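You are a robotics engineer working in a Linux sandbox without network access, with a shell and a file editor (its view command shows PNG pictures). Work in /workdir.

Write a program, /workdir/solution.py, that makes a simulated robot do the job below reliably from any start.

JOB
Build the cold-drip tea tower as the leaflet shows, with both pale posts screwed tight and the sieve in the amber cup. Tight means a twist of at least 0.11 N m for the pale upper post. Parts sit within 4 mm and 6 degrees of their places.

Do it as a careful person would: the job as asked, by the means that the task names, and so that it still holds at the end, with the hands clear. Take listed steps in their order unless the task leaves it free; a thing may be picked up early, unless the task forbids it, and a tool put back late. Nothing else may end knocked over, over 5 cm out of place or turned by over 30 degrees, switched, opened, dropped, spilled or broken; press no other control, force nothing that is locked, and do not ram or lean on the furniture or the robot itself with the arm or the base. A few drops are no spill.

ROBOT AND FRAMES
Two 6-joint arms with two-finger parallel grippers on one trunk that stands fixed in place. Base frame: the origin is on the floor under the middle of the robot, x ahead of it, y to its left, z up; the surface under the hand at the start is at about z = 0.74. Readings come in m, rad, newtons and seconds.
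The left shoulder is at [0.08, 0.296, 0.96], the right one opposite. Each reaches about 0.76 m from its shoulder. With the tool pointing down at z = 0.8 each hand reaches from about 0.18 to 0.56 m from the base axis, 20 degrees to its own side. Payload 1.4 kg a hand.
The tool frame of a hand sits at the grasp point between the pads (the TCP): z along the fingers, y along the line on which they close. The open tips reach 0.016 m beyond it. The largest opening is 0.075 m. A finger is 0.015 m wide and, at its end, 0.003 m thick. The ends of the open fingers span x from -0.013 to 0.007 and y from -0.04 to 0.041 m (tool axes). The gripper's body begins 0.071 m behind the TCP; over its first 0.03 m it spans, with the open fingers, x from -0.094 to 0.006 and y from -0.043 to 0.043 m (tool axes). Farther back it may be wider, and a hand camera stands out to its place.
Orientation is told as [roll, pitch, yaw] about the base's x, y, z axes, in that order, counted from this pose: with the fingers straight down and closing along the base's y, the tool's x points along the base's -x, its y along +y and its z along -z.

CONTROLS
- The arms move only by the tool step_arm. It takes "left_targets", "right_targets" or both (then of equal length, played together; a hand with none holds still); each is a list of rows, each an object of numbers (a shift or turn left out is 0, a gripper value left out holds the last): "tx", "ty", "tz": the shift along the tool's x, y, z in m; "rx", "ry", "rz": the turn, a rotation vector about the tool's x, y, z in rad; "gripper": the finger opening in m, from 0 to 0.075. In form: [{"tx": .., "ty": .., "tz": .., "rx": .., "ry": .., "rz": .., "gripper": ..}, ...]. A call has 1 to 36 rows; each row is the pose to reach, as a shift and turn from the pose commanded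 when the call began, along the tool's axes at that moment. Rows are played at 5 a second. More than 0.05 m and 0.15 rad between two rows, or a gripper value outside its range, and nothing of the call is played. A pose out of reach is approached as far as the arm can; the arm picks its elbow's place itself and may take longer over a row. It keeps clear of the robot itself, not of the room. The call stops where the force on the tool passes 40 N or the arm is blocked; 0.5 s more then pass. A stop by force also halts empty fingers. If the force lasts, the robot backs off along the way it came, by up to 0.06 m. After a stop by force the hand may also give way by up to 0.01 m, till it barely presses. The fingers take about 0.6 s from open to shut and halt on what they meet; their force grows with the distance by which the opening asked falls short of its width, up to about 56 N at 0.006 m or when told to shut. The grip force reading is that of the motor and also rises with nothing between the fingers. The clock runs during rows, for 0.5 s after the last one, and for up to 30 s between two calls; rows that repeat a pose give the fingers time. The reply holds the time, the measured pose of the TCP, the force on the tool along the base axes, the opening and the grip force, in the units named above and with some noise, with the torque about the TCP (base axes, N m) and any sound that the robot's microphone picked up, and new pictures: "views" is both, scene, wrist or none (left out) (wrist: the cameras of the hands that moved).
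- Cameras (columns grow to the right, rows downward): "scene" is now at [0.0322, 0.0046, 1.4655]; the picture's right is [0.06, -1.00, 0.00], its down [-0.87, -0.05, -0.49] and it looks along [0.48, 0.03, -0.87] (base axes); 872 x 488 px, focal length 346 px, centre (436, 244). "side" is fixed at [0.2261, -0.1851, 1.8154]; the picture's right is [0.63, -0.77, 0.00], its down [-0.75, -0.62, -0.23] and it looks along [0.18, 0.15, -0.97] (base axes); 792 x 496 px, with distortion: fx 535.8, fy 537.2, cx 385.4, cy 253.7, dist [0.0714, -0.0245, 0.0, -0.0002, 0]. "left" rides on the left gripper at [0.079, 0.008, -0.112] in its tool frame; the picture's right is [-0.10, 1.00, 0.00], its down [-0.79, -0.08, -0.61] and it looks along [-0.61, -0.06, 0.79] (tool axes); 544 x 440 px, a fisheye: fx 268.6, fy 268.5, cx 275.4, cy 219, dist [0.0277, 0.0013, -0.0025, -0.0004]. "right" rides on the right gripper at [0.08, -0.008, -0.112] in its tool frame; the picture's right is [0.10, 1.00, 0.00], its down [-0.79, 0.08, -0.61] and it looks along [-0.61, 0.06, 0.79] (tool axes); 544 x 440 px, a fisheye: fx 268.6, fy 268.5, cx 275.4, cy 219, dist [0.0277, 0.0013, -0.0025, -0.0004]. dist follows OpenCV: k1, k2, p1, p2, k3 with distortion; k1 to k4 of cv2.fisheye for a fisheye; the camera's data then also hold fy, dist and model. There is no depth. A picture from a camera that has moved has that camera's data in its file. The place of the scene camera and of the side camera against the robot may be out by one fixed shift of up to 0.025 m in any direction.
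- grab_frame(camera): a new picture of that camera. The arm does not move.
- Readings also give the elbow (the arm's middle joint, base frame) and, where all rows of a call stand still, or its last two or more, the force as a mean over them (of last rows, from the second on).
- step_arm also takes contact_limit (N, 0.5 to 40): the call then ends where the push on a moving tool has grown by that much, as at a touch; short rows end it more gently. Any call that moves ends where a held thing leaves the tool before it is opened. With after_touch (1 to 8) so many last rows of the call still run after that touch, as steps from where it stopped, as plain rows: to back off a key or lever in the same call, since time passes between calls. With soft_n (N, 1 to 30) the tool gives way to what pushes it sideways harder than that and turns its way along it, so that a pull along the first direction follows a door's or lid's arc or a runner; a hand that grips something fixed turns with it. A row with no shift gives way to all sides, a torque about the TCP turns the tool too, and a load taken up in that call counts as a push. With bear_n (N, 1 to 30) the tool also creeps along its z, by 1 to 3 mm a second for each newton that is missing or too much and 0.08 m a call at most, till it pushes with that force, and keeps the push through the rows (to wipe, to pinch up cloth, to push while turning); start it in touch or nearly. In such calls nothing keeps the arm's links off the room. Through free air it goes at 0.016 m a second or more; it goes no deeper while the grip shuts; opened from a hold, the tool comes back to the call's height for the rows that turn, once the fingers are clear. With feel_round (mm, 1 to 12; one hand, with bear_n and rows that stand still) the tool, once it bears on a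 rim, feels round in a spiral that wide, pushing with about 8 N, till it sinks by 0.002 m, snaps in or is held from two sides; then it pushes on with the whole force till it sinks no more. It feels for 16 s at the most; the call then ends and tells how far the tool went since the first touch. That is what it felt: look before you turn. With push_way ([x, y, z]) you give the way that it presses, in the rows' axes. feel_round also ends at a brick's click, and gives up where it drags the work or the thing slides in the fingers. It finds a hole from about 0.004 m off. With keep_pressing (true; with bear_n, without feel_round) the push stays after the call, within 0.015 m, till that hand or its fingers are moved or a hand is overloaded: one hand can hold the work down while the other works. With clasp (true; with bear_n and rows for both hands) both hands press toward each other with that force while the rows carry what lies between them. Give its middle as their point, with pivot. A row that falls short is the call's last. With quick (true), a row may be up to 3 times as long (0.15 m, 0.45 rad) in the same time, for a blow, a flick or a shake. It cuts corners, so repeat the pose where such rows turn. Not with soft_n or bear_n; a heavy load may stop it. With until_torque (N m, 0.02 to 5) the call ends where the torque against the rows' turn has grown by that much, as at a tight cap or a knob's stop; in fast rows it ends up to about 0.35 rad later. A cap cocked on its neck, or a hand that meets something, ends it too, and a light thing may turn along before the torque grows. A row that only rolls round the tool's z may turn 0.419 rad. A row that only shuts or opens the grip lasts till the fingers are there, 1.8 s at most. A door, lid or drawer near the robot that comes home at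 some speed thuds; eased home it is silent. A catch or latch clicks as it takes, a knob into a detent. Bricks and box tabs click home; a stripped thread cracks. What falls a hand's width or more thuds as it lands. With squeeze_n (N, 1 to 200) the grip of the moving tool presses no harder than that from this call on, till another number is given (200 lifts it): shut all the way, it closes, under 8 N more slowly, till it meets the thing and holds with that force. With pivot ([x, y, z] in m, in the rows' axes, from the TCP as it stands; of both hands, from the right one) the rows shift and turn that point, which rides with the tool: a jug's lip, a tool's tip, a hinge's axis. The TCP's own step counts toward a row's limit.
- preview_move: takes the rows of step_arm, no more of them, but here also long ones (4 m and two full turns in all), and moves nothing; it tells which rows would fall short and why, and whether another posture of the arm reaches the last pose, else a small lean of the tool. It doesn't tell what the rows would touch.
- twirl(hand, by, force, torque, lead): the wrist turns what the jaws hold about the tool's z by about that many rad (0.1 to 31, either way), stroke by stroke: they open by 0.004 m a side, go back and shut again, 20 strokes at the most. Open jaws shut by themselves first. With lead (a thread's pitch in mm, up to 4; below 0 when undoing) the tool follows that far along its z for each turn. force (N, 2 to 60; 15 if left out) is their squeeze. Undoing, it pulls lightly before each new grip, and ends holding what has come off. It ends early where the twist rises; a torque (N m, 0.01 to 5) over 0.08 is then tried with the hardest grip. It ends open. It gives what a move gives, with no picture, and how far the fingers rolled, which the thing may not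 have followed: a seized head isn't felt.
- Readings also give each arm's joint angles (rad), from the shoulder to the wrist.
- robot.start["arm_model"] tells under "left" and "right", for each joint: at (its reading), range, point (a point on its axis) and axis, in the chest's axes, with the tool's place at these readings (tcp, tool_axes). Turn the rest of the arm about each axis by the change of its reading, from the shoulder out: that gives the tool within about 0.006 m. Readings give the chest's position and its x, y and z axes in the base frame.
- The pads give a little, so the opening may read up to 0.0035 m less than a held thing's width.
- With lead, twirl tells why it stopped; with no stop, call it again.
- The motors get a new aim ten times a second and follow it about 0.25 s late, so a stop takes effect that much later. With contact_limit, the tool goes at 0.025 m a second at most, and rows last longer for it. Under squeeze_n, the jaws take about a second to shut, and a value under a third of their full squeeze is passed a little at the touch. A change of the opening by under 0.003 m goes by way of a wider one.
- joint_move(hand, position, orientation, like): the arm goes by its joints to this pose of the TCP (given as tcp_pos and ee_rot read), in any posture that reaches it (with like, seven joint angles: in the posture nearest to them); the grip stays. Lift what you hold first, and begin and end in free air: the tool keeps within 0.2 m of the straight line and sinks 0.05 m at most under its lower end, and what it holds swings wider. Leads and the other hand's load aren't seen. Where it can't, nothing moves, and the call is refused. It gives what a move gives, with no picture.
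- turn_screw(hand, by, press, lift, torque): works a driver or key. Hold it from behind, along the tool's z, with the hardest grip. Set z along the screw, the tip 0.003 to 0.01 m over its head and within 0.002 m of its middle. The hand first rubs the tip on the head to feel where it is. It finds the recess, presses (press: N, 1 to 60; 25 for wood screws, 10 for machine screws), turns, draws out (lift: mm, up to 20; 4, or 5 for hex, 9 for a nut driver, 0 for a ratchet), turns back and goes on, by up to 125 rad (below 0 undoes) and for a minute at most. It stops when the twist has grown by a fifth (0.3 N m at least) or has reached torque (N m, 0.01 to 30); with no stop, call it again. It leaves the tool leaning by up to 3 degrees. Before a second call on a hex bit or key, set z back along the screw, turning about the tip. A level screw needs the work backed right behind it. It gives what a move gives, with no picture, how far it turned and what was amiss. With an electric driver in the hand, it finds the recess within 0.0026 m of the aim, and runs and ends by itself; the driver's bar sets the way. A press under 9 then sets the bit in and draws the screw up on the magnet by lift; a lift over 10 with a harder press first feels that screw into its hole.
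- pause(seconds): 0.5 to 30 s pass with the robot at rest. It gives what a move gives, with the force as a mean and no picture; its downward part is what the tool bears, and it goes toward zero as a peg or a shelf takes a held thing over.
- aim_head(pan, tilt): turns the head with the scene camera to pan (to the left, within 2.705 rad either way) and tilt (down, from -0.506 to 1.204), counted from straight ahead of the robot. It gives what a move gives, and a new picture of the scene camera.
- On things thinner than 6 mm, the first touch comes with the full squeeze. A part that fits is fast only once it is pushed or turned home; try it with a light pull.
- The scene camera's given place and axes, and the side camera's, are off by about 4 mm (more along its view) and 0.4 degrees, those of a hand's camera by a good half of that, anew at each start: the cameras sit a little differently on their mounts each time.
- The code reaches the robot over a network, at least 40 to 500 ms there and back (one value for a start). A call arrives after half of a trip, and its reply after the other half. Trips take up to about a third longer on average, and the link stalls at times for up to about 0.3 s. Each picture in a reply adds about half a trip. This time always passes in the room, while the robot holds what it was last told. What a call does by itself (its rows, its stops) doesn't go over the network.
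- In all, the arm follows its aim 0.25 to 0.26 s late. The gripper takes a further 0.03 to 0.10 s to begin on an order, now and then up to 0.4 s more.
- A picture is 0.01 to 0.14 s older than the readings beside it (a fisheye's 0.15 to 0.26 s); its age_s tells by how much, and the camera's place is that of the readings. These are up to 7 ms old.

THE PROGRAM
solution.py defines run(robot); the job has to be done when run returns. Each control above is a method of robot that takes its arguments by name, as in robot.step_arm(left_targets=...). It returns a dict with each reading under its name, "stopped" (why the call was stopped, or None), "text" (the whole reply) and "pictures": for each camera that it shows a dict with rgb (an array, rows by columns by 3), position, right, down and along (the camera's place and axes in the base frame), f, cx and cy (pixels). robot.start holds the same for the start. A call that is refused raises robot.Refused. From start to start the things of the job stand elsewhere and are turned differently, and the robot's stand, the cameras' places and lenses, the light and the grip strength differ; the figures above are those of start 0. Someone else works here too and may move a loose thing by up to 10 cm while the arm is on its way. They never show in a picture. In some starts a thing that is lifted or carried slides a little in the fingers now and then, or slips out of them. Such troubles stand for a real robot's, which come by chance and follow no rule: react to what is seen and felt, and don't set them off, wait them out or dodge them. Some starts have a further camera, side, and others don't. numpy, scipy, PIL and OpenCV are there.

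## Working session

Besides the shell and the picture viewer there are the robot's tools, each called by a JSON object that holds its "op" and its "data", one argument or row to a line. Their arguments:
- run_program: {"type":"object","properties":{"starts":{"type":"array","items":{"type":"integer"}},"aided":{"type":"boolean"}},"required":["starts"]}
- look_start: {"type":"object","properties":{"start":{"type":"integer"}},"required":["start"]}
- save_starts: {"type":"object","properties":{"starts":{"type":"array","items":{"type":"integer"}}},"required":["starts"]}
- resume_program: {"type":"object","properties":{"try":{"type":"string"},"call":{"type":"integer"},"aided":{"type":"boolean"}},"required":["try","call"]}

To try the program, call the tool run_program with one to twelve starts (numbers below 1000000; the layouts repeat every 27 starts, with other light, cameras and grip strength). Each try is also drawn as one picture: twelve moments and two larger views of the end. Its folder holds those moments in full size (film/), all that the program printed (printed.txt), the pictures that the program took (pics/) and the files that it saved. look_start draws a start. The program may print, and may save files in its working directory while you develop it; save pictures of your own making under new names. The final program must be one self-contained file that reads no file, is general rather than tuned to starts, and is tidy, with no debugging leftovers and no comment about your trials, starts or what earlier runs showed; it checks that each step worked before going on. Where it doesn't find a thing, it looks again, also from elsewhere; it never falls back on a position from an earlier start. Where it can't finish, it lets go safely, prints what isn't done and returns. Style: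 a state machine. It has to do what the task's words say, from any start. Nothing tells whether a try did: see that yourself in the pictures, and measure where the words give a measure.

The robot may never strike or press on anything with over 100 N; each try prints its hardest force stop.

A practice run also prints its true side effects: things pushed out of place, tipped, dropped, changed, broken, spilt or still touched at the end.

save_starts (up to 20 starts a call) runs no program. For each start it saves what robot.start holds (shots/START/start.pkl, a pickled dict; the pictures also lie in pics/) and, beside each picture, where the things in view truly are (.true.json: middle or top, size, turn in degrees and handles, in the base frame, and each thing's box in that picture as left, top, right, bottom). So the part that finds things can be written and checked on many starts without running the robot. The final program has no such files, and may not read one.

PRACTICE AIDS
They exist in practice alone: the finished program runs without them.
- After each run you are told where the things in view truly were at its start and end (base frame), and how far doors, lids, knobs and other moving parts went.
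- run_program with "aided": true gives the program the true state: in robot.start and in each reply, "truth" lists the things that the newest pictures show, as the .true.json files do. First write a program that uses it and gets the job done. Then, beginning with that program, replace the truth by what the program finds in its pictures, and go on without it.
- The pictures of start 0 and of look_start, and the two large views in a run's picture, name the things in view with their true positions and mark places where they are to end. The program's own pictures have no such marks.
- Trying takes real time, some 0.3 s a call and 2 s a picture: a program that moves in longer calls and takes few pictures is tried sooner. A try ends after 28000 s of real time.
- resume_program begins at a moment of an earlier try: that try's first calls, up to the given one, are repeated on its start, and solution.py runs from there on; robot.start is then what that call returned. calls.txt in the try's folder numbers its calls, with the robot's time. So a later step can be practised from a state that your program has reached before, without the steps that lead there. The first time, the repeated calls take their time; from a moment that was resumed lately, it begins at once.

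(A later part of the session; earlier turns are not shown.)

```bash
cd /workdir; cat mod/d_search.py mod/f_motion.py
```

```text
from d_vision import *

# ---------------------------------------------------------------- finding things anywhere on the table

GROUND = np.stack(np.meshgrid(np.arange(0.1, 0.95, 0.003), np.arange(-0.62, 0.85, 0.003), TABLE), -1)[:, :, 0]


@functools.cache
def templates(shape):
    """A shape's edges, as Shape.edges gives them, by the azimuth and elevation of the eye."""
    table = np.zeros((1 if len(shape.tilts) > 1 else 18, 15, 48, 14), np.float32)
    for i, j in np.ndindex(table.shape[:2]):
        eye = shape.middle + (turn(2, i * 20 * DEG) @ turn(1, (j + 0.5) * 12 * DEG))[:3, 2] * 0.6
        rows = shape.edges(eye)
        if shape.opaque:
            rows = rows[~blocked(shape, np.eye(4), rows[:, :3], eye, -0.4 * MM)]
        weights = np.cumsum(rows[:, 12])
        table[i, j] = rows[np.searchsorted(weights, (np.arange(48) + 0.5) / 48 * weights[-1])]
        outside = unit(table[i, j, :, 6:9]) * 3 * MM + table[i, j, :, :3]
        table[i, j, :, 13] *= ~blocked(shape, np.eye(4), 2 * outside - eye, eye, 0.0)
    return table


def hull(shape):
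    return np.vstack([shape.curves[:, :3], np.zeros(3)])


def resting(shape, seeds):
    """Poses on the table from rows of the middle's x and y, the yaw and the index of a tilt."""
    leaning = turn(0, shape.tilts) @ shift(*-shape.middle)
    heights, k = -apply(leaning, hull(shape))[..., 2].min(1), seeds[:, 3].astype(int)
    return shift(seeds[:, 0], seeds[:, 1], TABLE + heights[k]) @ turn(2, seeds[:, 2]) @ leaning[k]


def middle(shape, T):
    return apply(T, shape.middle[None])[..., 0, :]


class Search:
    """Looks through one view for shapes at rest on the table, by their colours and their edges."""

    def __init__(self, scene, view):
        self.scene, self.view = scene, view
        self.all_edges = np.minimum(view.evidence((0, 0), view.valid.shape[::-1]), 0.33) * view.valid
        logs = np.log(view.image + 6)
        colour = np.dstack([logs.mean(2), logs[..., 0] - logs[..., 1], logs[..., 2] - logs[..., 1]])
        below = view.sample(colour, self.project(GROUND[::3, ::3])).reshape(-1, 3)
        wood = below[(below[:, 0] > 3.6) & (below[:, 1] > 0.05) & (below[:, 1] - below[:, 2] > 0.3)]
        colour -= np.median(wood, 0) if len(wood) > 100 else colour.mean((0, 1))
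        self.likeness = {}
        for name, numbers in COLOURS.items():
            mean, tolerance = np.reshape(np.float32(numbers), (2, 3))
            alike = np.exp(-0.5 * norm((colour - mean) / tolerance) ** 2)
            self.likeness[name] = cv2.GaussianBlur(alike, (0, 0), 1) * view.valid

    def project(self, points):
        return self.view.pixels(apply(inv(self.view.camera.world()), points))

    def unexplained(self):
        """The edge maps without the edges of the things that are known."""
        mask, eye = np.ones_like(self.view.valid), self.view.camera.world()[None, :3, 3]
        for thing in self.scene.placed():
            if len(thing.shape.curves):
                T = thing.world()
                rows = thing.shape.edges(apply(inv(T), eye)[0])
                half = rows[:, None, 3:6] * np.array([[-0.6], [0.6]]) * thing.shape.spacing * MM
                ends = np.clip(self.project(apply(T, rows[:, None, :3] + half)), -99, 999)
                cv2.polylines(mask, list(np.round(ends).astype(np.int32)), False, 0, 4)
        return self.all_edges * mask

    def sights(self, shape, edges):
        """Lines of sight to busy spots that have a shape's colour and aren't taken by a known thing."""
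        busy = cv2.GaussianBlur(np.maximum(edges.max(0) - 0.12, 0), (0, 0), 4) + 0.003
        weight = self.view.sample(self.likeness[shape.marks[0][0]] * busy, self.project(GROUND)).ravel() + 1e-12
        points = GROUND.reshape(-1, 3)[RANDOM.choice(len(weight), 5000, p=weight / weight.sum(dtype=float))]
        screens, balls = self.scene.covers()
        screens = [s for s in screens if s[0] not in FIXTURES or s[0] is shape]
        screens += [(t.shape, t.world(), 3 * MM) for t in self.scene.placed() if t.shape.marks and not t.shape.opaque]
        eye = self.view.camera.world()[:3, 3]
        return points[~hidden(points, eye, screens, balls)] - eye

    def painted(self, shape, T):
        """How well the marks of a shape at these poses have their colours, from 0 to 1."""
        C = np.float32(inv(self.view.camera.world()) @ T)
        shown = [self.view.sample(self.likeness[colour], self.view.pixels(apply(C, np.float32(points))))
                 for colour, points in shape.marks]
        return np.mean([np.minimum(2.5 * likeness, 1).mean(1) for likeness in shown], 0)

    def score(self, shape, T, edges):
        view, table, camera = self.view, templates(shape), self.view.camera.world()
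        eye = unit(apply(inv(T), camera[None, :3, 3])[:, 0] - shape.middle)
        azimuth, elevation = np.arctan2(eye[:, 1], eye[:, 0]), np.arccos(eye[:, 2])
        C = np.float32(inv(camera) @ (T @ turn(2, azimuth) if len(table) == 1 else T))
        rows = table[np.round(azimuth / (20 * DEG)).astype(int) % len(table), (elevation / (12.01 * DEG)).astype(int)]
        points = apply(C, rows[..., :3])
        pixels = view.pixels(points)
        along, out = (view.pixels(points + 1e-3 * rows[..., k:k + 3] @ np.swapaxes(C[:, :3, :3], 1, 2)) - pixels
                      for k in (3, 6))
        layer = np.round(np.arctan2(along[..., 0], -along[..., 1]) / (np.pi / 8)).astype(int) % 8
        at = np.clip(np.round(pixels), 0, np.array(view.valid.shape[::-1]) - 1).astype(int)
        inner, outer = (view.sample(self.likeness[shape.marks[-1][0]], pixels + k * unit(out)) for k in (-2.5, 3))
        contrast = ((inner - outer) * rows[..., 13]).sum(1) / (rows[..., 13].sum(1) + 1)
        contrast *= shape.marks[-1][0] != "maple"
        return 5 * edges[layer, at[..., 1], at[..., 0]].mean(1) + self.painted(shape, T) + contrast

    def candidates(self, shape, fallen, count=12000):
        """The likeliest poses of a shape, standing or fallen over."""
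        edges, eye = self.unexplained(), self.view.camera.world()[:3, 3]
        rays = self.sights(shape, edges)
        if not len(rays) or fallen >= len(shape.tilts):
            return []
        rays, marks = RANDOM.choice(rays, count), RANDOM.choice(shape.marks[0][1], count)
        tilts = RANDOM.integers(1, len(shape.tilts), count) if fallen else np.zeros(count)
        seeds = np.c_[np.zeros((count, 2)), RANDOM.uniform(-np.pi, np.pi, count), tilts]
        marks = apply(resting(shape, seeds), marks[:, None])[:, 0]
        seeds[:, :2] = (eye + rays * (marks[:, 2:] - eye[2]) / rays[:, 2:] - marks)[:, :2]
        rough = self.painted(shape, resting(shape, seeds)) + RANDOM.uniform(0, 0.5, count)
        seeds = seeds[np.argsort(-rough)[:count // 2]]
        cell = np.array([0.012, 0.012, 0.4 if fallen or len(shape.tilts) == 1 else 99, 1])
        for step in np.array([6, 4, 2.5, 1.6, 1, 0]) * MM * (1 + shape.radius / 0.2):
            seeds = seeds[np.argsort(-self.score(shape, resting(shape, seeds), edges))]
            firsts = np.unique(np.round(seeds / cell), axis=0, return_index=True)[1]
            seeds = seeds[np.sort(firsts)[:int(20 + 12 * step / MM)]]
            copies = np.repeat(seeds, 14 if step else 0, 0)
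            seeds = np.vstack([seeds, copies + RANDOM.normal(size=copies.shape) * step * [1, 1, 1 / shape.radius, 0]])
        poses, chosen = resting(shape, seeds), []
        scores = self.score(shape, poses, edges)
        left = scores > scores[0] - 0.5
        while left.any() and len(chosen) < 4:
            k = left.argmax()
            chosen.append(poses[k])
            left &= (norm(seeds[:, :2] - seeds[k, :2]) > 0.02) | (poses[:, :3, 2] @ poses[k, :3, 2] < 0.9)
        return chosen


def settle(scene, shape, T, camera):
    """Slides a pose along the line of sight onto what lies under it; gives it with its covariance."""
    sight = middle(shape, T) - camera.world()[:3, 3]
    under = [t for t in scene.placed() if t.shape in (*FIXTURES, PLINTH)]

    def raised(height):
        return shift(*height * sight / sight[2]) @ T

    def over(floor, height):
        foot = apply(raised(floor), hull(shape))
        foot = foot[foot[:, 2] < TABLE + floor + 0.011] * [1, 1, 0] + (TABLE + height) * UP
        return np.any([t.shape.distance(apply(inv(t.world()), foot)) < 2 * MM for t in under] + [foot[:, 0] < 0], 0)

    if shape in (PLINTH, BOARD, LEAFLET):
        cov = spread(4, 0.3, 0.1, 2)
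    else:
        on_board, on_plinth = over(8 * MM, 4 * MM).mean(), over(25 * MM, 22 * MM).mean()
        level = not over(8 * MM, 12 * MM).any() and on_board in (0, 1) and lean(T) < 0.1 and shape is not DARK_POST
        T = raised(25 * MM if on_plinth > 0.6 and shape is not DARK_POST else 8 * MM if on_board > 0.5 else 0)
        cov = spread(3, 0.5, 0.3, 3) if level else spread(4, 4, 3 if lean(T) < 0.1 else 7, 6)
        if shape in (DARK_POST, PALE_POST) and lean(T) < 0.1:
            boards = [t.world() for t in under if t.shape is BOARD and on_board > 0.5]
            nearest = min(boards, key=lambda board: norm(board[:3, 3] - T[:3, 3]), default=T)
            T, cov[5, 5] = pose(upright(nearest)[:3, :3], T[:3, 3]), ((2 if boards else 12) * DEG) ** 2
    return T, cov


def sliding(camera, T):
    """How a thing that a camera sees on the table slides and turns with the camera's errors."""
    sight, slide = T[:3, 3] - camera.world()[:3, 3], np.diag([1.0, 1, 0, 0, 0, 1])
    slide[:2, 2] = -sight[:2] / min(sight[2], -0.03)
    return adjoint(np.eye(3), T[:3, 3]) @ slide @ adjoint(np.eye(3), -T[:3, 3]) @ camera.motion()


FOUND, CONVINCING = 0.45, 0.62
Finding = collections.namedtuple("Finding", "merit sure base mean cov")


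def judge(scene, searches, thing):
    """Fits a thing to the views and tells how well they bear it out; near views that show much of it count more."""
    fits = scene.observe([search.view for search in searches], [thing])
    T, rows = thing.world(), [(0.0, 0.02, 0.0, False)]
    for search in searches:
        if (thing, search.view) in fits:
            fit, view = fits[thing, search.view], search.view
            distance = norm(middle(thing.shape, T) - view.camera.world()[:3, 3])
            rows.append((fit.quality, (fit.share * view.focal[0] * MM / distance) ** 2,
                         search.painted(thing.shape, T[None])[0], distance < 7 * thing.shape.radius and fit.share > 0.4))
    quality, weight, painted, near = np.array(rows).T
    merit = np.average(quality, weights=weight) + 0.3 * (painted[weight >= 0.2 * weight.max()].max() - 1)
    merit -= 0.05 * (lean(T) > 0.3)
    sure = near.any() or merit > CONVINCING and lean(T) < 0.3
    return Finding(merit, sure, thing.base, scene.belief.mean, scene.belief.cov)


def crowded(scene, thing):
    """Whether a thing would stick deep into another."""
    points = apply(thing.world(), thing.shape.spheres[:, :3])
    others = [t for t in scene.placed() if t is not thing and t.shape.marks and (t.shape is BOARD) == (thing.shape is BOARD)]
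    return any((t.shape.distance(apply(inv(t.world()), points)) < 0).mean() > 0.15 for t in others)


def find(scene, searches, thing, hints=()):
    """Puts a thing at the pose that the views bear out best, or nowhere; tells whether that is sure.

    The hinted poses are tried first, then those that a search of each view gives.
    """
    belief, shape = scene.belief, thing.shape
    best = start = Finding(FOUND, False, None, belief.mean, belief.cov)

    def restore(finding):
        thing.base, thing.parent, belief.mean, belief.cov = finding.base, None, finding.mean.copy(), finding.cov.copy()

    def guesses():
        for T in hints:
            yield searches, T, spread(4, 3, 3, 4)
        for search, fallen in itertools.product(searches, (False, True)):
            if best.merit > CONVINCING and not fallen:
                return
            for T in search.candidates(shape, fallen):
                if hints and shape in (PLINTH, BOARD) and hints[-1][:3, 0] @ T[:3, 0] < 0:
                    T = T @ turn(2, np.pi)
                yield sorted(searches, key=lambda s: s is not search), *settle(scene, shape, T, search.view.camera)

    restore(start)
    for order, T, cov in guesses():
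        thing.put(T, cov, motion=sliding(order[0].view.camera, T))
        if not crowded(scene, thing):
            best = max(best, judge(scene, order, thing), key=lambda finding: finding.merit)
        restore(start)
    restore(best)
    log("find", thing.name, best.merit, best.sure, thing.known() and (np.round(middle(shape, thing.world()), 3), lean(thing.world()) / DEG))
    return best.sure


def align(scene, view):
    """Brings a hand's view in line with the known things, starting from whichever of them leads to the best fit."""
    belief, things = scene.belief, scene.placed()
    before, options = (belief.mean, belief.cov), []
    for first in things:
        if first.shape in (PLINTH, BOARD, YOKE):
            belief.mean, belief.cov = before
            fits = scene.observe([view], sorted(things, key=lambda t: norm(t.world()[:3, 3] - first.world()[:3, 3])))
            options.append((sum((fit.quality - 0.4) * len(fit.found) for fit in fits.values()), belief.mean, belief.cov))
    _, belief.mean, belief.cov = max(options + [(0, *before)], key=lambda option: option[0])


def mount_fixture(scene, views, fixture):
    """Puts the rack or the stand on the board, and the way round, at which it shows best; tells whether it shows."""
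    def quality(board, way):
        T = board.world() @ turn(2, way)
        matches = [Match(view, fixture.shape, T, *scene.covers(fixture)) for view in views]
        return sum((m.best(spread(1, 1, 0.5, 0.5)).quality - 0.4) * m.share for m in matches if m.usable)

    options = [(quality(t, way), t, way) for t in scene.placed() if t.shape is BOARD for way in (0, np.pi)]
    value, board, way = max(options, key=lambda option: option[0], default=(0, None, 0))
    if value > 0:
        fixture.put(board.world() @ turn(2, way), spread(0.5, 0.1, 0, 0.2), board)
    return value > 0.1
from e_plan import *

# ---------------------------------------------------------------- moving and looking

ROW_KEYS = ("tx", "ty", "tz", "rx", "ry", "rz")
EMPTY = 0.003
FRICTION = np.array([0.03, 0.12, 0.05, 0.5, 0.4, 0.4]) * DEG


class Trouble(Exception):
    """A step did not go as it should."""


def subdivide(side, q):
    """Rows of joint angles from the first of q through the others, in strides that the robot accepts."""
    rows = []
    for a, b in zip(q, q[1:]):
        poses = links(side, np.linspace(a, b, 11))[-1]
        strides = between(poses[:-1], poses[1:])
        n = int(10 * max(norm(strides[:, :3]).max() / 0.038, norm(strides[:, 3:]).max() / 0.12)) + 1
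        rows += list(np.linspace(a, b, n + 1)[1:])
    return rows


class Arms:
    """Moves the hands to true poses in the room and takes pictures."""

    def __init__(self, robot, scene):
        self.robot, self.scene, self.reply, self.adrift = robot, scene, robot.start, set()

    def call(self, control, **arguments):
        try:
            self.reply = getattr(self.robot, control)(**arguments)
        except self.robot.Refused as refusal:
            raise Trouble(f"a move was refused ({refusal})") from None
        for hand in self.scene.hands.values():
            hand.note(self.reply)
        return self.reply

    def play(self, hand, commands, gap=None, **options):
        """Plays commanded poses as rows; gives why that stopped early, or None."""
        stopped, hands = None, self.scene.hands.values()
        while len(commands) and not stopped:
            now, commands = np.array(commands[:36]), commands[36:]
            rows = [dict(zip(ROW_KEYS, map(float, row))) for row in between(hand.command, now)]
            rows = rows if gap is None else [dict(row, gripper=float(gap)) for row in rows]
            reply = self.call("step_arm", **{hand.side + "_targets": rows}, **options)
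            stopped = reply["stopped"] or next((key for key in reply if "out of reach" in key), None)
            hand.command = now[-1]
        if stopped:
            for each in hands:
                each.command = each.read
                self.adrift.add(each.side)
        for each in hands:
            if each.held and (each.gap < EMPTY or "left the tool" in (stopped or "")):
                raise Trouble(f"the {each.held.name} slipped")
        return stopped

    def anchor(self, hand):
        """After a stop the commanded pose is known only roughly; a joint move on the spot sets it anew."""
        if hand.side in self.adrift:
            here, side = hand.read, hand.side
            self.adrift.remove(side)
            with contextlib.suppress(Trouble):
                self.call("joint_move", hand=side, position=list(self.reply[side + "_tcp_pos"]),
                          orientation=list(self.reply[side + "_ee_rot"]), like=list(self.reply[side + "_joint angles"]))
                hand.command = here

    def follow(self, hand, q, gap=None, grip_first=False, **options):
        """Plays true joint angles as rows, leading each joint by its friction in the way that it turns."""
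        if np.isnan(q).any():
            raise Trouble("a pose is out of reach")
        self.anchor(hand)
        lead = np.nan_to_num(joints(hand.side, hand.command) - hand.q)
        lead, last, rows = np.clip(lead, -FRICTION - 0.3 * DEG, FRICTION + 0.3 * DEG), hand.q, []
        for row in subdivide(hand.side, np.vstack([hand.q, hand.reading(q)])):
            lead = lead + (FRICTION * np.sign(row - last) - lead) * np.minimum(abs(row - last) / (0.3 * DEG), 1)
            rows.append(row + lead)
            last = row
        commands = [hand.command] * grip_first + list(links(hand.side, np.array(rows + rows[-1:]))[-1])
        return self.play(hand, commands, gap, **options)

    def line(self, hand, T, step=0.012, gap=None, **options):
        """Goes straight to a true pose; gives why that stopped early, or None."""
        way = between(hand.world(), T)
        n = int(max(norm(way[:3]) / step, norm(way[3:]) / 0.1)) + 1
        poses = hand.world() @ twist(np.arange(1, n + 1)[:, None] / n * way)
        return self.follow(hand, hand.joints(poses), gap, **options)

    def creep(self, hand, move):
        """Shifts the command a little in the room's axes, so that what friction holds back adds up."""
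        self.anchor(hand)
        return self.play(hand, [shift(*move) @ hand.command] * 2)

    def try_travel(self, hand, q, gap=None):
        """Goes to true joint angles by a route that is clear of everything; tells whether there was one."""
        route = Space(self.scene, hand, max(gap or 0, hand.gap)).route(q)
        if route is None:
            return False
        rows = []
        for a, b in zip(route, route[1:]):
            length = abs(b - a).max()
            if length > 0.005:
                ease = (b - a) * min(0.04 / length, 0.3)
                rows += [a + ease, b - ease, b]
        stopped = self.follow(hand, np.array(rows or [q]), gap)
        if stopped:
            raise Trouble(f"a move was cut short ({stopped})")
        return True

    def travel(self, hand, q, gap=None):
        if not self.try_travel(hand, q, gap):
            raise Trouble("there is no clear way")

    def grip(self, hand, gap, squeeze=None):
        return self.play(hand, [hand.command], gap, **({"squeeze_n": squeeze} if squeeze else {}))

    def views(self, cameras):
        """New pictures from these cameras, with the arms at rest."""
        self.call("pause", seconds=0.5)
        for hand in self.scene.hands.values():
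            hand.drift()
        return [View(self.robot.grab_frame(camera=c.name)["pictures"][c.name], c) for c in cameras]
```

```bash
cd /workdir; cat mod/e_plan.py
```

```text
from d_search import *

# ---------------------------------------------------------------- keeping clear of things

FAR, MARGIN, OPEN = 0.04, 0.018, 0.075
HIGH = TABLE + 0.145


class Space:
    """What one arm, with its opening and its load, has to keep clear of."""

    def __init__(self, scene, hand, gap, ignore=(), extra=(), alone=False):
        """extra lists further obstacles as (shape, pose); alone leaves out the other arm."""
        self.hand, self.gap, self.wall = hand, gap, scene.wall
        self.solids = [(t.shape, t.world()) for t in scene.placed() if t not in ignore and t is not hand.held]
        self.solids += [(PLATE, np.eye(4)), *extra]
        other = scene.other(hand)
        self.others = None if alone else other.balls(other.true_q(), other.gap)
        self.load = hand.held and (hand.held.shape, hand.held.local())

    def spheres(self, q):
        centres, radii = self.hand.balls(q, self.gap)
        if self.load:
            shape, T = self.load
            carried = apply(self.hand.links(q)[-1] @ T, shape.spheres[:, :3])
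            centres, radii = np.concatenate([centres, carried], -2), np.r_[radii, shape.spheres[:, 3]]
        return centres, radii

    def gaps(self, centres, radii):
        """The distance of each sphere from the nearest obstacle, up to FAR."""
        points, radii = centres.reshape(-1, 3), np.broadcast_to(radii, centres.shape[:-1]).ravel()
        least = np.minimum(np.minimum(points[:, 2] - TABLE, self.wall - points[:, 1]) - radii, FAR)
        reach = radii + FAR
        for shape, T in self.solids:
            local = (points - T[:3, 3]) @ T[:3, :3]
            outside = np.maximum(shape.low - local, local - shape.high)
            near = np.flatnonzero(np.maximum(np.maximum(outside[:, 0], outside[:, 1]), outside[:, 2]) < reach)
            if len(near):
                least[near] = np.minimum(least[near], shape.distance(local[near]) - radii[near])
        if self.others:
            others, sizes = self.others
            inside = ((points > others.min(0) - 0.14) & (points < others.max(0) + 0.14)).all(1)
            for near in np.array_split(np.flatnonzero(inside), len(points) // 20000 + 1):
                apart = (cdist(points[near], others) - sizes).min(1) - radii[near]
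                least[near] = np.minimum(least[near], apart - 0.008)
        return least.reshape(centres.shape[:-1])

    def clearance(self, q):
        return self.gaps(*self.spheres(q)).min(-1)

    def lowest(self, q):
        centres, radii = self.spheres(q)
        return (centres[..., 2] - radii).min(-1)

    def climb(self, q):
        """The joint angles with the tool straight above where it is at q, over all loose parts if it gets there."""
        rise, way = min(HIGH + 0.005 - self.lowest(q), 0.12), Way(self, q[None], MARGIN)
        for height in np.arange(rise, 0.005, -0.015):
            top = self.hand.joints(shift(z=height) @ self.hand.links(q)[-1])
            if joint_room(top) > 0.03 and way.free(q, top):
                return top
        return q

    def route(self, goal):
        """Joint positions from where the arm is to the goal, with clear straight legs between; or None.

        An empty hand keeps above the loose parts where it can, since they may have been moved.
        """
        start = self.hand.true_q()
        if not self.load and abs(goal - start).max() > 0.1:
            nodes = Way(self, np.array([self.climb(start), self.climb(goal)]), MARGIN, HIGH).find()
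            if nodes:
                return [start, *nodes, goal]
        ways = (Way(self, np.array([start, goal]), MARGIN * share).find() for share in (1, 0.7, 0.45))
        return next(filter(None, ways), None)

    def rate(self, poses, slack):
        """Rates sequences of tool poses (k, n, 4, 4): 0 is roomy, less is cramped, minus infinity impossible.

        slack, from 0 to 1, cuts the margins: a plan is made with little, and is kept to as long as it works with all.
        """
        q = self.hand.joints(poses)
        room = np.minimum(joint_room(q), joint_room(self.hand.reading(q))).min(1)
        rating = np.full(len(poses), -np.inf)
        reached = np.flatnonzero(room > 0.02 - 0.017 * slack)
        for able in np.split(reached, range(200, len(reached), 200)) if len(reached) else ():
            centres, radii = self.hand.balls(q[able], self.gap)
            gaps = self.gaps(centres, radii).min(1)
            finger = np.arange(len(radii)) >= len(radii) - 2 * len(FINGER.spheres)
            cramp = np.exp(-gaps / np.where(finger, 3 * MM, 8 * MM))
            cost = np.exp(-room[able] / 0.12) + 0.08 * cramp[:, finger].sum(1) + 2 * cramp[:, ~finger].max(1)
            rating[able] = np.where((gaps > np.where(finger, 1 * MM, 5 * MM) - slack * 3 * MM).all(1), -cost, -np.inf)
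        return rating


class Way:
    """A search for straight legs between two joint positions, its tips, that keep a margin and stay over a floor.

    Near a tip the arm need only do as well as it does there.
    """

    LEVERS = np.array([0.7, 0.7, 0.5, 0.25, 0.2, 0.12])

    def __init__(self, space, tips, margin, floor=0.0):
        self.space, self.tips, self.margin, self.floor = space, tips, margin, floor
        self.gaps, self.lowest = space.gaps(*space.spheres(tips)), space.lowest(tips)

    def leg(self, a, b):
        return np.linspace(a, b, int(abs(b - a) @ self.LEVERS / 0.02) + 3)[1:]

    def clear(self, q):
        centres, radii = self.space.spheres(q)
        ease = 250 * self.margin ** 2 * norm(q - self.tips[:, None]) - 1.5 * MM
        gaps = np.minimum((self.gaps[:, None] + ease[..., None]).min(0), self.margin)
        floor = np.minimum((self.lowest[:, None] + ease).min(0), self.floor) - 0.005
        return (self.space.gaps(centres, radii) > gaps).all(1) & ((centres[..., 2] - radii).min(1) > floor)

    def free(self, a, b):
        q = self.leg(a, b)
        return self.clear(q[::4]).all() and self.clear(q).all()

    def aim(self, q):
        """A random joint position to head for from q: a shift of the tool in, up and back, or a turn of all joints."""
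        side = self.space.hand.side
        if RANDOM.random() < 0.5:
            T, far = links(side, q)[-1], RANDOM.exponential(0.05, 3)
            inward = unit((shoulder(side) - T[:3, 3]) * [1, 1, 0])
            return joints(side, shift(*far[0] * inward + far[1] * UP - far[2] * T[:3, 2] + RANDOM.normal(0, 0.03, 3)) @ T)
        detour = RANDOM.normal([0, -0.25, 0.1, 0, 0, 0], [0.3, 0.35, 0.35, 0.2, 0.2, 0.4]) * RANDOM.uniform(0.3, 1.6)
        detour[3] -= (detour[1] + detour[2]) * RANDOM.random() ** 0.3
        return np.clip(q + RANDOM.random() * (self.tips[RANDOM.integers(2)] - q) + detour, JOINT_LOW + 0.06, JOINT_HIGH - 0.06)

    def grow(self, tree, q):
        """Adds to a tree of paths one that goes toward q as far as is clear; tells whether it got there."""
        path = tree[norm((np.array([path[-1] for path in tree]) - q) * self.LEVERS).argmin()]
        leg = self.leg(path[-1], q)[:40]
        leg = leg[np.logical_and.accumulate(self.clear(leg))]
        there = len(leg) and np.allclose(leg[-1], q)
        if there or len(leg) > 2:
            tree.append(path + [leg[-1 if there else -2]])
        return there

    def find(self):
        """Grows a tree from each tip until they meet; gives the path between the tips, or None."""
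        if self.free(*self.tips):
            return list(self.tips)
        trees = [[[tip]] for tip in self.tips]
        for k in range(900):
            one, other = trees[k % 2], trees[1 - k % 2]
            q, size = self.aim(one[RANDOM.integers(len(one))][-1]), len(one)
            if joint_room(q) > 0.05:
                self.grow(one, q)
            if len(one) > size and self.grow(other, one[-1][-1]):
                return self.shorten(trees[0][-1] + trees[1][-1][-2::-1])
        return None

    def shorten(self, path):
        for cut in [True] * 25 + [False] * 25:
            if len(path) > 2:
                i, j = np.sort(RANDOM.choice(len(path) - 1, 2, replace=False))
                a = path[i] + cut * RANDOM.random() * (path[i + 1] - path[i])
                b = path[j + 1] + cut * RANDOM.random() * (path[j] - path[j + 1])
                if (j - i > 1 or not cut or len(path) < 5) and self.free(a, b):
                    path = path[:i + 1] + [a, b] * cut + path[j + 1:]
        return path


BACK_OFF, LIFT = 0.06, 0.035


def opening(width):
    return min(width + 0.018, OPEN)


def access(scene, hand, part, T, tools, width, rise, slack=1.0):
    """Rates tool poses for taking a part at pose T or leaving it there."""
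    coming = tools[:, None] @ shift(z=np.linspace(-BACK_OFF, 0, 5))
    rating = Space(scene, hand, opening(width), [part], [(part.shape, T)], alone=True).rate(coming, slack)
    for gap, heights, weight in (((width + opening(width)) / 2, (0,), 0.2), (width, (0, 0.5, 1), 0.5)):
        able = np.isfinite(rating)
        poses = shift(z=np.array(heights) * rise) @ tools[able, None]
        rating[able] += weight * Space(scene, hand, gap, [part], alone=True).rate(poses, slack)
    return rating


def grasp_ratings(scene, hand, part, T, rise, wanted):
    """Rates a part's wanted grasps, by manner and way, with the part at pose T."""
    shape, table = part.shape, np.full(wanted.shape, -np.inf)
    for width in np.unique(shape.widths):
        chosen = wanted & (shape.widths == width)[:, None]
        table[chosen] = access(scene, hand, part, T, T @ shape.grasps[chosen], width, rise, scene.slack)
    return table


Option = collections.namedtuple("Option", "hand part ratings")
Transfer = collections.namedtuple("Transfer", "rating hand part grasp width")


def take_option(scene, hand, part, T, chance=0.0):
    """Rates all grasps for taking a part at pose T; those near its axis and from above are better.

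    chance blurs the ratings, so that another grasp gets its turn.
    """
    shape = part.shape
    table = grasp_ratings(scene, hand, part, T, LIFT, np.ones((len(shape.grasps), 1), bool) & shape.ways)
    table -= 8 * norm(shape.grasps[..., :2, 3]) + 0.3 * (1 + shape.grasps[..., 2, 2])
    return Option(hand, part, table + chance * RANDOM.standard_normal(table.shape))


def transfer(scene, option, goal, rise):
    """The best grasp of an option by which its part can also be left at a goal."""
    hand, part, take = option
    shape, turns = part.shape, range(0, WAYS, WAYS // part.shape.fold)
    leave = grasp_ratings(scene, hand, part, goal, rise, np.any([np.roll(np.isfinite(take), k, 1) for k in turns], 0))
    both = take + np.max([np.roll(leave, -k, 1) for k in turns], 0)
    manner, way = np.unravel_index(both.argmax(), both.shape)
    return Transfer(both.max(), hand, part, shape.grasps[manner, way], shape.widths[manner])


def delivery(scene, hand, goal, rise):
    """How well a hand can leave what it holds at a goal, and with which turn about the goal's axis."""
    part = hand.held
    turns = turn(2, np.arange(part.shape.fold) * 2 * np.pi / part.shape.fold)
    rating = access(scene, hand, part, goal, goal @ turns @ inv(part.local()), hand.gap, rise)
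    return rating.max(), turns[rating.argmax()]


def free_places(scene, plinth, part, count):
    """Poses at which a part can rest on the table or on a board, near the plinth and clear of everything."""
    shape, n = part.shape, 1500
    tilts = [k for k, tilt in enumerate(shape.tilts) if (tilt == 0 and shape is not FLASK)
             or (tilt == 90 * DEG and (shape is FLASK or lean(part.world()) > 1))]
    y = plinth.world()[1, 3] + RANDOM.uniform(-0.33, 0.33, n)
    poses = resting(shape, np.c_[RANDOM.uniform(0.28, 0.58, n), y, RANDOM.uniform(-np.pi, np.pi, n), RANDOM.choice(tilts, n)])
    points, room = apply(poses, shape.spheres[:, :3]), np.full(n, FAR)
    for thing in scene.placed():
        local = apply(inv(thing.world()), points)
        apart = thing.shape.distance(local)
        if thing.shape is BOARD:
            inside = (thing.shape.high[:2] - 0.005 - abs(local[..., :2])).min(-1)
            poses[inside.min(1) > 0, 2, 3] += 8 * MM
            apart = np.where(inside.min(1, keepdims=True) > 0, inside + 0.01, np.maximum(-inside - 0.005, 0))
        if thing is not part:
            room = np.minimum(room, (apart - shape.spheres[:, 3]).min(1))
    order = np.argsort(RANDOM.uniform(0, 0.02, n) - room)
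    return poses[order[room[order] > 0.012][:count]]


def onward(scene, part, T, goal, rise):
    """How well a part that rests at pose T could be brought to a goal from there."""
    return max(transfer(scene, take_option(scene, hand, part, T), goal, rise).rating for hand in scene.hands.values())


def stroke_plan(scene, post):
    """The best way to turn a standing post clockwise: rating, hand, first grasp and the angle of a stroke."""
    shape, plans = post.shape, []
    for hand in scene.hands.values():
        table = grasp_ratings(scene, hand, post, upright(post.world()), 0.0, np.ones(shape.grasps.shape[:2], bool))
        for flats in range(1, 6):
            worst = np.where(shape.ways, np.min([np.roll(table, k, 1) for k in range(3 * flats + 1)], 0), -np.inf)
            best = np.unravel_index(worst.argmax(), worst.shape)
            plans.append((worst[best] + np.log(flats), hand, shape.grasps[best], flats * np.pi / 4))
    return max(plans, key=lambda plan: plan[0])


def viewpoints(scene, hand, points, merit, distance, floor=0.0, extra=(), count=4000):
    """Joint angles from which a hand's camera sees the points well, best first.

    merit rates the directions from the points to the camera; extra lists spheres to keep clear of.
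    """
    target, mount = points.mean(0), hand.camera.local()
    toward = target - shoulder(hand.side)
    tools = tool_pose(np.zeros(3), np.arctan2(toward[1], toward[0]) + RANDOM.uniform(-1.4, 1.4, count),
                      RANDOM.uniform(-0.3, 1.7, count), RANDOM.uniform(-1.9, 1.9, count))
    rays = unit(np.c_[RANDOM.uniform(-0.5, 0.5, count), RANDOM.uniform(-0.55, -0.1, count), np.ones(count)])
    cameras, far = tools @ mount, RANDOM.uniform(*distance, count)
    ways = -(cameras[:, :3, :3] @ rays[..., None])[..., 0]
    tools[:, :3, 3] = target + far[:, None] * ways - cameras[:, :3, 3]
    q = hand.joints(tools)
    value = merit(ways) - 2 * far - 0.05 * norm(q - hand.q)
    order = np.flatnonzero(joint_room(q) > 0.1)
    space = Space(scene, hand, OPEN)
    order = order[space.lowest(q[order]) > floor]
    order = order[np.argsort(-value[order])][:500]
    space.others = [np.concatenate(part) for part in zip(space.others, *extra)]
    order = order[space.clearance(q[order]) > 0.02][:40]
    screens, balls = scene.covers(scene.other(hand).held, [scene.other(hand)])
    for k in order:
        camera = tools[k] @ mount
        spheres = [np.concatenate(part) for part in zip(balls, hand.balls(q[k]))]
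        sight = unit(apply(inv(camera), points))
        covered = hidden(points, camera[:3, 3], screens + hand.screens(tools[k]), spheres)
        value[k] += 3 * ((sight[:, 2] > 0.6) & (abs(sight[:, 1]) < 0.68) & ~covered).mean()
    return q[order[np.argsort(-value[order])]]
```

```bash
cd /workdir; cat mod/g_skills.py
```

```text
from f_motion import *

# ---------------------------------------------------------------- looking for things and handling parts

BUMP = 22
PITCH = 1.5 * MM / (2 * np.pi)
TIGHT = 0.2
LARGE = (PLINTH, BOARD, BOARD, LEAFLET, YOKE, YOKE, DARK_POST, DARK_POST)
SMALL = (FLASK, CUP, PALE_POST, PALE_POST, BEAKER, SIEVE, LID)
SWEEP = [np.array([x, y, TABLE]) for x in (0.33, 0.6) for y in (-0.32, 0, 0.32, 0.58)]


class Skills:
    """What the robot can do, each with its own checks; a check that fails raises Trouble."""

    def __init__(self, robot):
        self.scene = Scene(robot.start)
        self.arms = Arms(robot, self.scene)
        self.hands = list(self.scene.hands.values())
        self.built, self.doubted, self.alarms, self.views = {}, {}, {}, []

    def goal(self, step):
        """Where a step's part belongs, going by where its supports are now."""
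        places = [self.built[name].world() @ step.at for name in step.on]
        if len(places) == 1:
            return places[0]
        a, b = (T[:3, 3] for T in places)
        return shift(*(a + b) / 2) @ turn(2, np.arctan2(a[1] - b[1], a[0] - b[0]))

    def loose(self):
        """The parts that lie somewhere outside the tower."""
        used = [*self.built.values(), *(hand.held for hand in self.hands)]
        return [t for t in self.scene.placed() if t not in used and any(t.shape is step.shape for step in STEPS)]

    # Looking

    def doubt(self, thing, *hints):
        """Notes that a thing has to be looked for, first where it was believed to be and at the hinted poses."""
        self.doubted[thing] = [thing.world(), *hints] if thing.known() else list(hints)

    def check(self, views, things):
        """Fits things to views, in a wider window if they don't show at once; gives those that show.

        Raises Trouble if things that can be moved are in plain sight but don't show, once for a camera and a place.
        """
        fits, shown, moved = self.scene.observe(views, things), set(), []
        for thing in things:
            seen = [view for view in views if (thing, view) in fits]
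            plain = tuple(view.camera for view in seen if fits[thing, view].share > 0.55)
            excess = max((fits[thing, view].quality for view in seen), default=0) - thing.shape.good_fit
            if excess < 0 and plain and (thing in self.loose() or thing.shape is PLINTH):
                thing.loosen(spread(4, 1.5, 1, 3))
                fits.update(self.scene.observe(seen, [thing]))
                excess = max(fits[thing, view].quality for view in seen) - thing.shape.good_fit
                log("again", thing.name, excess)
                if excess < -0.14 and norm(self.alarms.get((thing, plain), 0) - thing.world()[:3, 3]) > 0.008:
                    self.alarms[thing, plain] = thing.world()[:3, 3]
                    self.doubt(thing)
                    moved.append(thing.name)
            if excess > 0:
                shown.add(thing)
        log("fits", views, fits)
        if moved:
            raise Trouble(f"not where it was: {', '.join(moved)}")
        return shown

    def look(self, hands, wanted=()):
        """Corrects the belief by the wanted things and what else these hands see near them; gives what shows."""
        self.views = self.arms.views([hand.camera for hand in hands])
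        eyes = np.array([hand.camera.world()[:3, 3] for hand in hands])
        near = [t for t in self.scene.placed() if t not in wanted and not isinstance(t.parent, Hand)
                and norm(eyes - t.world()[:3, 3]).min() < 0.35]
        return self.check(self.views, [*wanted, *sorted(near, key=lambda t: t.shape in (BOARD, LEAFLET))])

    def glance(self):
        """Checks from the head that things are still where they were, without correcting the belief."""
        belief, things = self.scene.belief, [self.built["plinth"], *self.loose()]
        views = self.arms.views([self.scene.head])
        before = belief.mean.copy(), belief.cov.copy()
        for thing in things:
            thing.loosen(spread(2, 1, 0.5, 1.5))
        try:
            self.check(views, things)
        finally:
            belief.mean, belief.cov = before

    def search(self):
        """Looks for the doubted things in new pictures from all cameras, the large ones first from the head."""
        scene = self.scene
        views = self.arms.views([scene.head] + [hand.camera for hand in self.hands])
        searches = [Search(scene, view) for view in views]

        def seek(things, searches):
            for thing in things:
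                if mount_fixture(scene, views, thing) if thing.shape in (RACK, STAND) \
                        else find(scene, searches, thing, self.doubted[thing]):
                    del self.doubted[thing]
                else:
                    self.doubt(thing, *self.doubted[thing][-2:])

        for thing in self.doubted:
            thing.base = None
        if not self.built["plinth"].known():
            seek([t for t in self.doubted if t.shape in LARGE], searches[:1])
        for view in views[1:]:
            align(scene, view)
        seek(sorted(self.doubted, key=lambda t: t.shape not in FIXTURES), searches)
        scene.wall = max([scene.wall] + [middle(t.shape, t.world())[1] + 0.15 for t in self.loose() if t not in self.doubted])

    def look_further(self, visited):
        """Sends the free hands to new viewpoints, over doubted things or over the table; tells whether any are left."""
        def fresh(spots):
            return [spot for spot in spots if all(norm(spot - other) > 0.03 for other in visited)]

        doubted = [t for t in self.doubted if t.shape not in (RACK, STAND)]
        spots = fresh(middle(t.shape, t.world()) for t in doubted if t.known())
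        if len(spots) < len(doubted):
            lately = [T[:3, 3] for t in doubted for T in self.doubted[t]] or [SWEEP[1]]
            spots += sorted(fresh(SWEEP), key=lambda spot: cdist([spot], lately).min())
        free = [hand for hand in self.hands if not hand.held]
        for hand in free:
            for spot in spots:
                if hand is min(free, key=lambda h: norm(shoulder(h.side) - spot)):
                    visited.append(spot)
                    if self.overlook(hand, spot):
                        break
        return bool(spots)

    def overlook(self, hand, spot):
        """Brings a hand's camera to see a spot from above; tells whether it could."""
        points = spot + 0.03 * np.array([[0, 0, 0], [1, 0, 0], [-1, 0, 0], [0, 1, 0], [0, -1, 0], [0, 0, 1]])
        places = viewpoints(self.scene, hand, points, lambda ways: -abs(ways[:, 2] - 0.8), (0.2, 0.32), HIGH)
        return any(self.arms.try_travel(hand, q, OPEN) for q in places[:2])

    def watch(self, hand, points, worker, poses):
        """Brings a hand's camera to see points from the side, clear of where the worker is and will be."""
        own = unit((poses[0] @ worker.camera.local())[:3, 3] - points.mean(0))
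        centres, radii = Space(self.scene, worker, worker.gap + 0.02).spheres(worker.joints(np.array(poses)))
        reserved = [(centres.reshape(-1, 3), np.tile(radii, len(poses)))]

        def merit(ways):
            return -abs(ways @ own) - 2 * abs(ways[:, 2] - 0.35)

        places = viewpoints(self.scene, hand, points, merit, (0.13, 0.24), extra=reserved)
        return any(self.arms.try_travel(hand, q, OPEN) for q in places[:3])

    # Moving

    def park(self, hand):
        """Brings a hand to the side, from where its camera overlooks the table."""
        side = SIDE[hand.side]
        self.arms.travel(hand, hand.joints(tool_pose((0.26, 0.45 * side, 1.0), -0.45 * side, 0.4)))

    def stow(self, hand):
        side = SIDE[hand.side]
        self.arms.travel(hand, hand.joints(tool_pose((0.24, 0.46 * side, 0.99), 0.5 * side)))

    def go(self, hand, poses, gap=None, above=False):
        """Travels to the first of the poses, or above it; the other hand makes way for all of them."""
        other, q = self.scene.other(hand), hand.joints(np.array(poses))
        if np.isnan(q).any():
            raise Trouble("a pose is out of reach")
        space = Space(self.scene, hand, gap or hand.gap + 0.02)
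        centres, radii = space.spheres(np.vstack([np.linspace(hand.true_q(), q[0], 8)[2:], q]))
        others, sizes = space.others
        if (cdist(centres.reshape(-1, 3), others) - sizes - np.tile(radii, len(centres))[:, None]).min() < 0.035:
            self.stow(other)
        goal = Space(self.scene, hand, gap).climb(q[0]) if above else q[0]
        if not self.arms.try_travel(hand, goal, gap):
            self.stow(other)
            self.arms.travel(hand, goal, gap)

    def withdraw(self, hand):
        """Gets a hand out of a tight spot: up if it holds a part, else open and back along its fingers."""
        if not hand.held and hand.gap < OPEN - 0.01:
            self.arms.grip(hand, opening(hand.gap))
        space, T = Space(self.scene, hand, hand.gap), hand.world()
        if space.clearance(hand.true_q()) < 0.01:
            back = np.linspace(0.01, 0.045 if hand.held else BACK_OFF, 6)
            way = shift(z=back) @ T if hand.held else T @ shift(z=-back)
            way = way[np.logical_and.accumulate(joint_room(hand.joints(way)) > 0.01)]
            if len(way):
                self.arms.line(hand, way[space.clearance(hand.joints(way)).argmax()], 0.008)

    # Handling

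    def pick_up(self, plan):
        """Approaches a part under the eye of the hand's camera, grips it and lifts it."""
        hand, part, arms, gap = plan.hand, plan.part, self.arms, opening(plan.width)

        def tool(back):
            return part.world() @ plan.grasp @ shift(z=-back)

        self.go(hand, [tool(BACK_OFF), tool(0)], gap, above=True)
        self.glance()
        for backs in ((BACK_OFF,), (0.03,), (0.008, 0.0)):
            ribbed = part.shape in (DARK_POST, PALE_POST) and backs[0] == BACK_OFF
            part.loosen(spread(1, 0.5, 0.2, 1) + unsure((0, 0, 0), (0, 0, 8 * ribbed)), part.world())
            shown = self.look([hand], [part])
            log("approach", backs[0], part in shown, between(tool(0), hand.world()))
            if part not in shown and backs[0] < BACK_OFF:
                self.doubt(part)
                raise Trouble(f"the {part.name} does not show")
            if not np.isfinite(access(self.scene, hand, part, part.world(), tool(0)[None], plan.width, 0.0)[0]):
                raise Trouble(f"the way to the {part.name} is not free")
            for back in backs:
                if arms.line(hand, tool(back), **({"contact_limit": BUMP} if back < 0.03 else {})):
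                    self.doubt(part)
                    raise Trouble(f"the hand met something on its way to the {part.name}")
        miss = between(tool(0), hand.world()) * [1, 0, 1, 0, 1, 0]
        arms.grip(hand, 0, part.shape.squeeze)
        if abs(hand.gap - plan.width) > 0.005:
            self.doubt(part)
            raise Trouble(f"the {part.name} is not between the fingers")
        part.put(hand.world() @ inv(plan.grasp @ twist(miss)), unsure((1.2, 0.3, 1.2), (0.7, 2, 0.7)), hand, hand.world())
        part.loosen(spread(0, 0, 0, 2))
        hand.held = part
        if arms.line(hand, shift(z=LIFT) @ hand.world(), 0.008, contact_limit=BUMP):
            raise Trouble(f"the {part.name} does not come up")
        self.look([hand])
        quality = self.find_in_hand(hand)
        log("held", hand.gap, quality, between(plan.grasp, inv(part.local())))

    def find_in_hand(self, hand):
        """Sees in the last views how a part sits in the fingers, where it may have slid; gives the quality of the fit."""
        part, belief = hand.held, self.scene.belief
        T, before, options = part.world(), (part.base, belief.mean, belief.cov), []
        square = part.shape is DARK_POST
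        for slide, spin in [(1, 0), (6, 0)] + [(1, 45 * DEG)] * square:
            part.base, belief.mean, belief.cov = before[0], before[1].copy(), before[2].copy()
            if spin:
                part.put(T @ turn(2, spin), spread(1, 1, 1, 2), hand)
            part.loosen(unsure((slide, 0.2, slide), (0.3 * slide, 2 * slide, 0.3 * slide)), hand.world())
            fits = self.scene.observe(self.views, [part])
            quality = np.mean([fit.quality for fit in fits.values()] or 0)
            options.append((quality - 0.04 * (slide > 1) - 0.03 * (spin > 0), part.base, belief.mean, belief.cov))
        log("in hand", [option[0] for option in options])
        quality, part.base, belief.mean, belief.cov = max(options, key=lambda option: option[0])
        return quality

    def place(self, hand, step):
        """Lowers the part in a hand into a step's place; gives the hands whose cameras see it."""
        part, arms, other, entry = hand.held, self.arms, self.scene.other(hand), step.entry
        rating, way = delivery(self.scene, hand, self.goal(step), entry + 0.02)
        if not np.isfinite(rating):
            raise Trouble(f"the {part.name} can't be put down as it is held")

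        def tool(height):
            return shift(z=height) @ self.goal(step) @ way @ inv(part.local())

        def miss():
            return part.world()[:3, 3] - self.goal(step)[:3, 3]

        poses = [tool(entry + 0.022), tool(0), tool(0) @ shift(z=-BACK_OFF)]
        self.go(hand, poses)
        points = apply(self.goal(step) @ shift(z=entry / 2), part.shape.curves[::10, :3] * [1, 1, 0.3])
        eyes = [hand, other] if entry and self.watch(other, points, hand, poses) else [hand]
        supports = [self.built[name] for name in step.on]
        for _ in range(4):
            self.look(eyes, supports)
            self.find_in_hand(hand)
            if not np.isfinite(access(self.scene, hand, part, self.goal(step) @ way, tool(0)[None], hand.gap, entry)[0]):
                raise Trouble(f"the {part.name} has slid in the fingers")
            arms.line(hand, tool(entry + 0.009), 0.005)
            part.loosen(unsure((1, 0.1, 1), (0.3, 2, 0.3)), hand.world())
            shown = self.look(eyes, supports + [part])
            if entry and shown.isdisjoint(self.built.values()):
                self.doubt(self.built["plinth"])
                raise Trouble("the tower does not show")
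            arms.line(hand, tool(entry + 0.005), 0.005)
            log("above", [t in shown for t in supports + [part]], between(self.goal(step) @ way, part.world()))
            self.feed(hand, miss, entry)
            part.loosen(unsure((1.5, 0.2, 1.5), (0.5, 2, 0.5)), hand.world())
            for thing in self.built.values():
                thing.loosen(spread(0.5, 0, 0, 0.3) if thing.shape is PLINTH else spread(0.3, 0.2, 0.5, 0.5))
            shown = self.look(eyes, supports + [part])
            log("seated", [t in shown for t in supports + [part]], between(self.goal(step) @ way, part.world()))
            if miss()[2] < max(3 * MM, entry / 3):
                return eyes
            arms.line(hand, shift(z=entry + 0.014 - miss()[2]) @ hand.world(), 0.005)
        raise Trouble(f"the {part.name} does not go in")

    def feed(self, hand, miss, entry):
        """Lowers a part in small steps and steers it; where it stalls, it presses lightly and feels round."""
        aim, stalls, trail = miss()[2], 0, []
        for _ in range(30):
            aside, height = miss()[:2], miss()[2]
            if height < 0.7 * MM or height < 2.5 * MM and aim < 0.3 * MM or stalls > 7:
                break
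            inside = height < entry - 3 * MM
            stride = 5 * MM if inside else np.clip(4 * MM - 2 * norm(aside), 0.5 * MM, 2 * MM)
            lower = max(aim - min(stride, height), height - (5 + 2 * (inside and not stalls) + 0.3 * stalls) * MM)
            probe = 0.5 * MM * np.sqrt(stalls) * turn(2, 2.4 * stalls)[:2, 0]
            if self.arms.creep(hand, [*(0.3 if inside else 0.7) * (probe - aside), lower - aim]):
                break
            aim = lower
            stalls = stalls + 1 if miss()[2] > max(aim + 3 * MM, height - 0.5 * MM) else 0
            trail.append("%.1f,%.1f,%.1f/%.1f" % (*miss() / MM, aim / MM))
        log("feed", *trail)

    def release(self, hand):
        """Lets go of a part and backs away from it."""
        part, hand.held = hand.held, None
        part.attach(None).loosen(spread(1, 1.5, 1.5, 2))
        self.arms.grip(hand, opening(hand.gap))
        self.arms.line(hand, hand.world() @ shift(z=-BACK_OFF))

    def tighten(self, post, dark):
        """Turns a pale post down a dark one's stud, stroke by stroke, until the twist has stopped two strokes in a row."""
        arms = self.arms
        rating, hand, grasp, angle = stroke_plan(self.scene, post)
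        log("screw", hand.side, rating, angle / DEG, lean(grasp @ pose(DOWN, np.zeros(3))) / DEG)
        if not np.isfinite(rating):
            raise Trouble("no hand can turn the pale post")
        gap, shares = opening(post.shape.widths[0]), np.linspace(0, 1, int(angle / 0.105) + 2)
        sweep = shift(z=-shares * angle * PITCH) @ turn(2, -shares * angle) @ grasp
        facing, stops = turn(2, heading(post.world())), 0

        def axis():
            return shift(*post.world()[:3, 3]) @ facing

        def height():
            post.loosen(spread(0.5, 0.5, 0.5, 5))
            shown = self.look([hand], [dark, post])
            log("post", dark in shown, post in shown, between(dark.world(), post.world()))
            if post not in shown:
                self.doubt(post)
                raise Trouble("the pale post does not show on its stud")
            return between(dark.world(), post.world())[2] - SCREWED_DOWN

        self.go(hand, [axis() @ grasp @ shift(z=-BACK_OFF), *axis() @ sweep[::3]], gap)
        self.look([hand], [dark, post])
        arms.line(hand, axis() @ grasp @ shift(z=-0.015))
        for stroke in range(int(5.5 * 2 * np.pi / angle) + 2):
            if stroke % 3 == 0 and not stops:
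                height()
                arms.line(hand, axis() @ grasp)
            stopped = arms.follow(hand, hand.joints(axis() @ sweep[1:]), 0, True, until_torque=TIGHT, squeeze_n=25)
            turned = -heading(inv(axis()) @ hand.world() @ inv(grasp) @ turn(2, angle / 2)) + angle / 2
            log("stroke", turned / DEG, arms.reply[hand.side + "_ft_torque"][2], hand.gap, stopped)
            if hand.gap < EMPTY or stopped and "torque" not in stopped:
                raise Trouble(f"a stroke on the pale post went wrong ({stopped})")
            stops = stops + 1 if stopped else 0
            post.put(post.world() @ shift(z=-turned * PITCH) @ turn(2, wrap(-turned, np.pi / 4)), spread(0.3, 0.3, 0.3, 2), dark)
            if stopped:
                arms.grip(hand, gap)
            if stops == 2:
                break
            arms.follow(hand, hand.joints(axis() @ sweep[shares * angle < turned][::-1]), gap, not stopped)
        arms.line(hand, hand.world() @ shift(z=-BACK_OFF))
        if stops < 2 or height() > 1.5 * MM:
            raise Trouble("the pale post is not screwed down")
```

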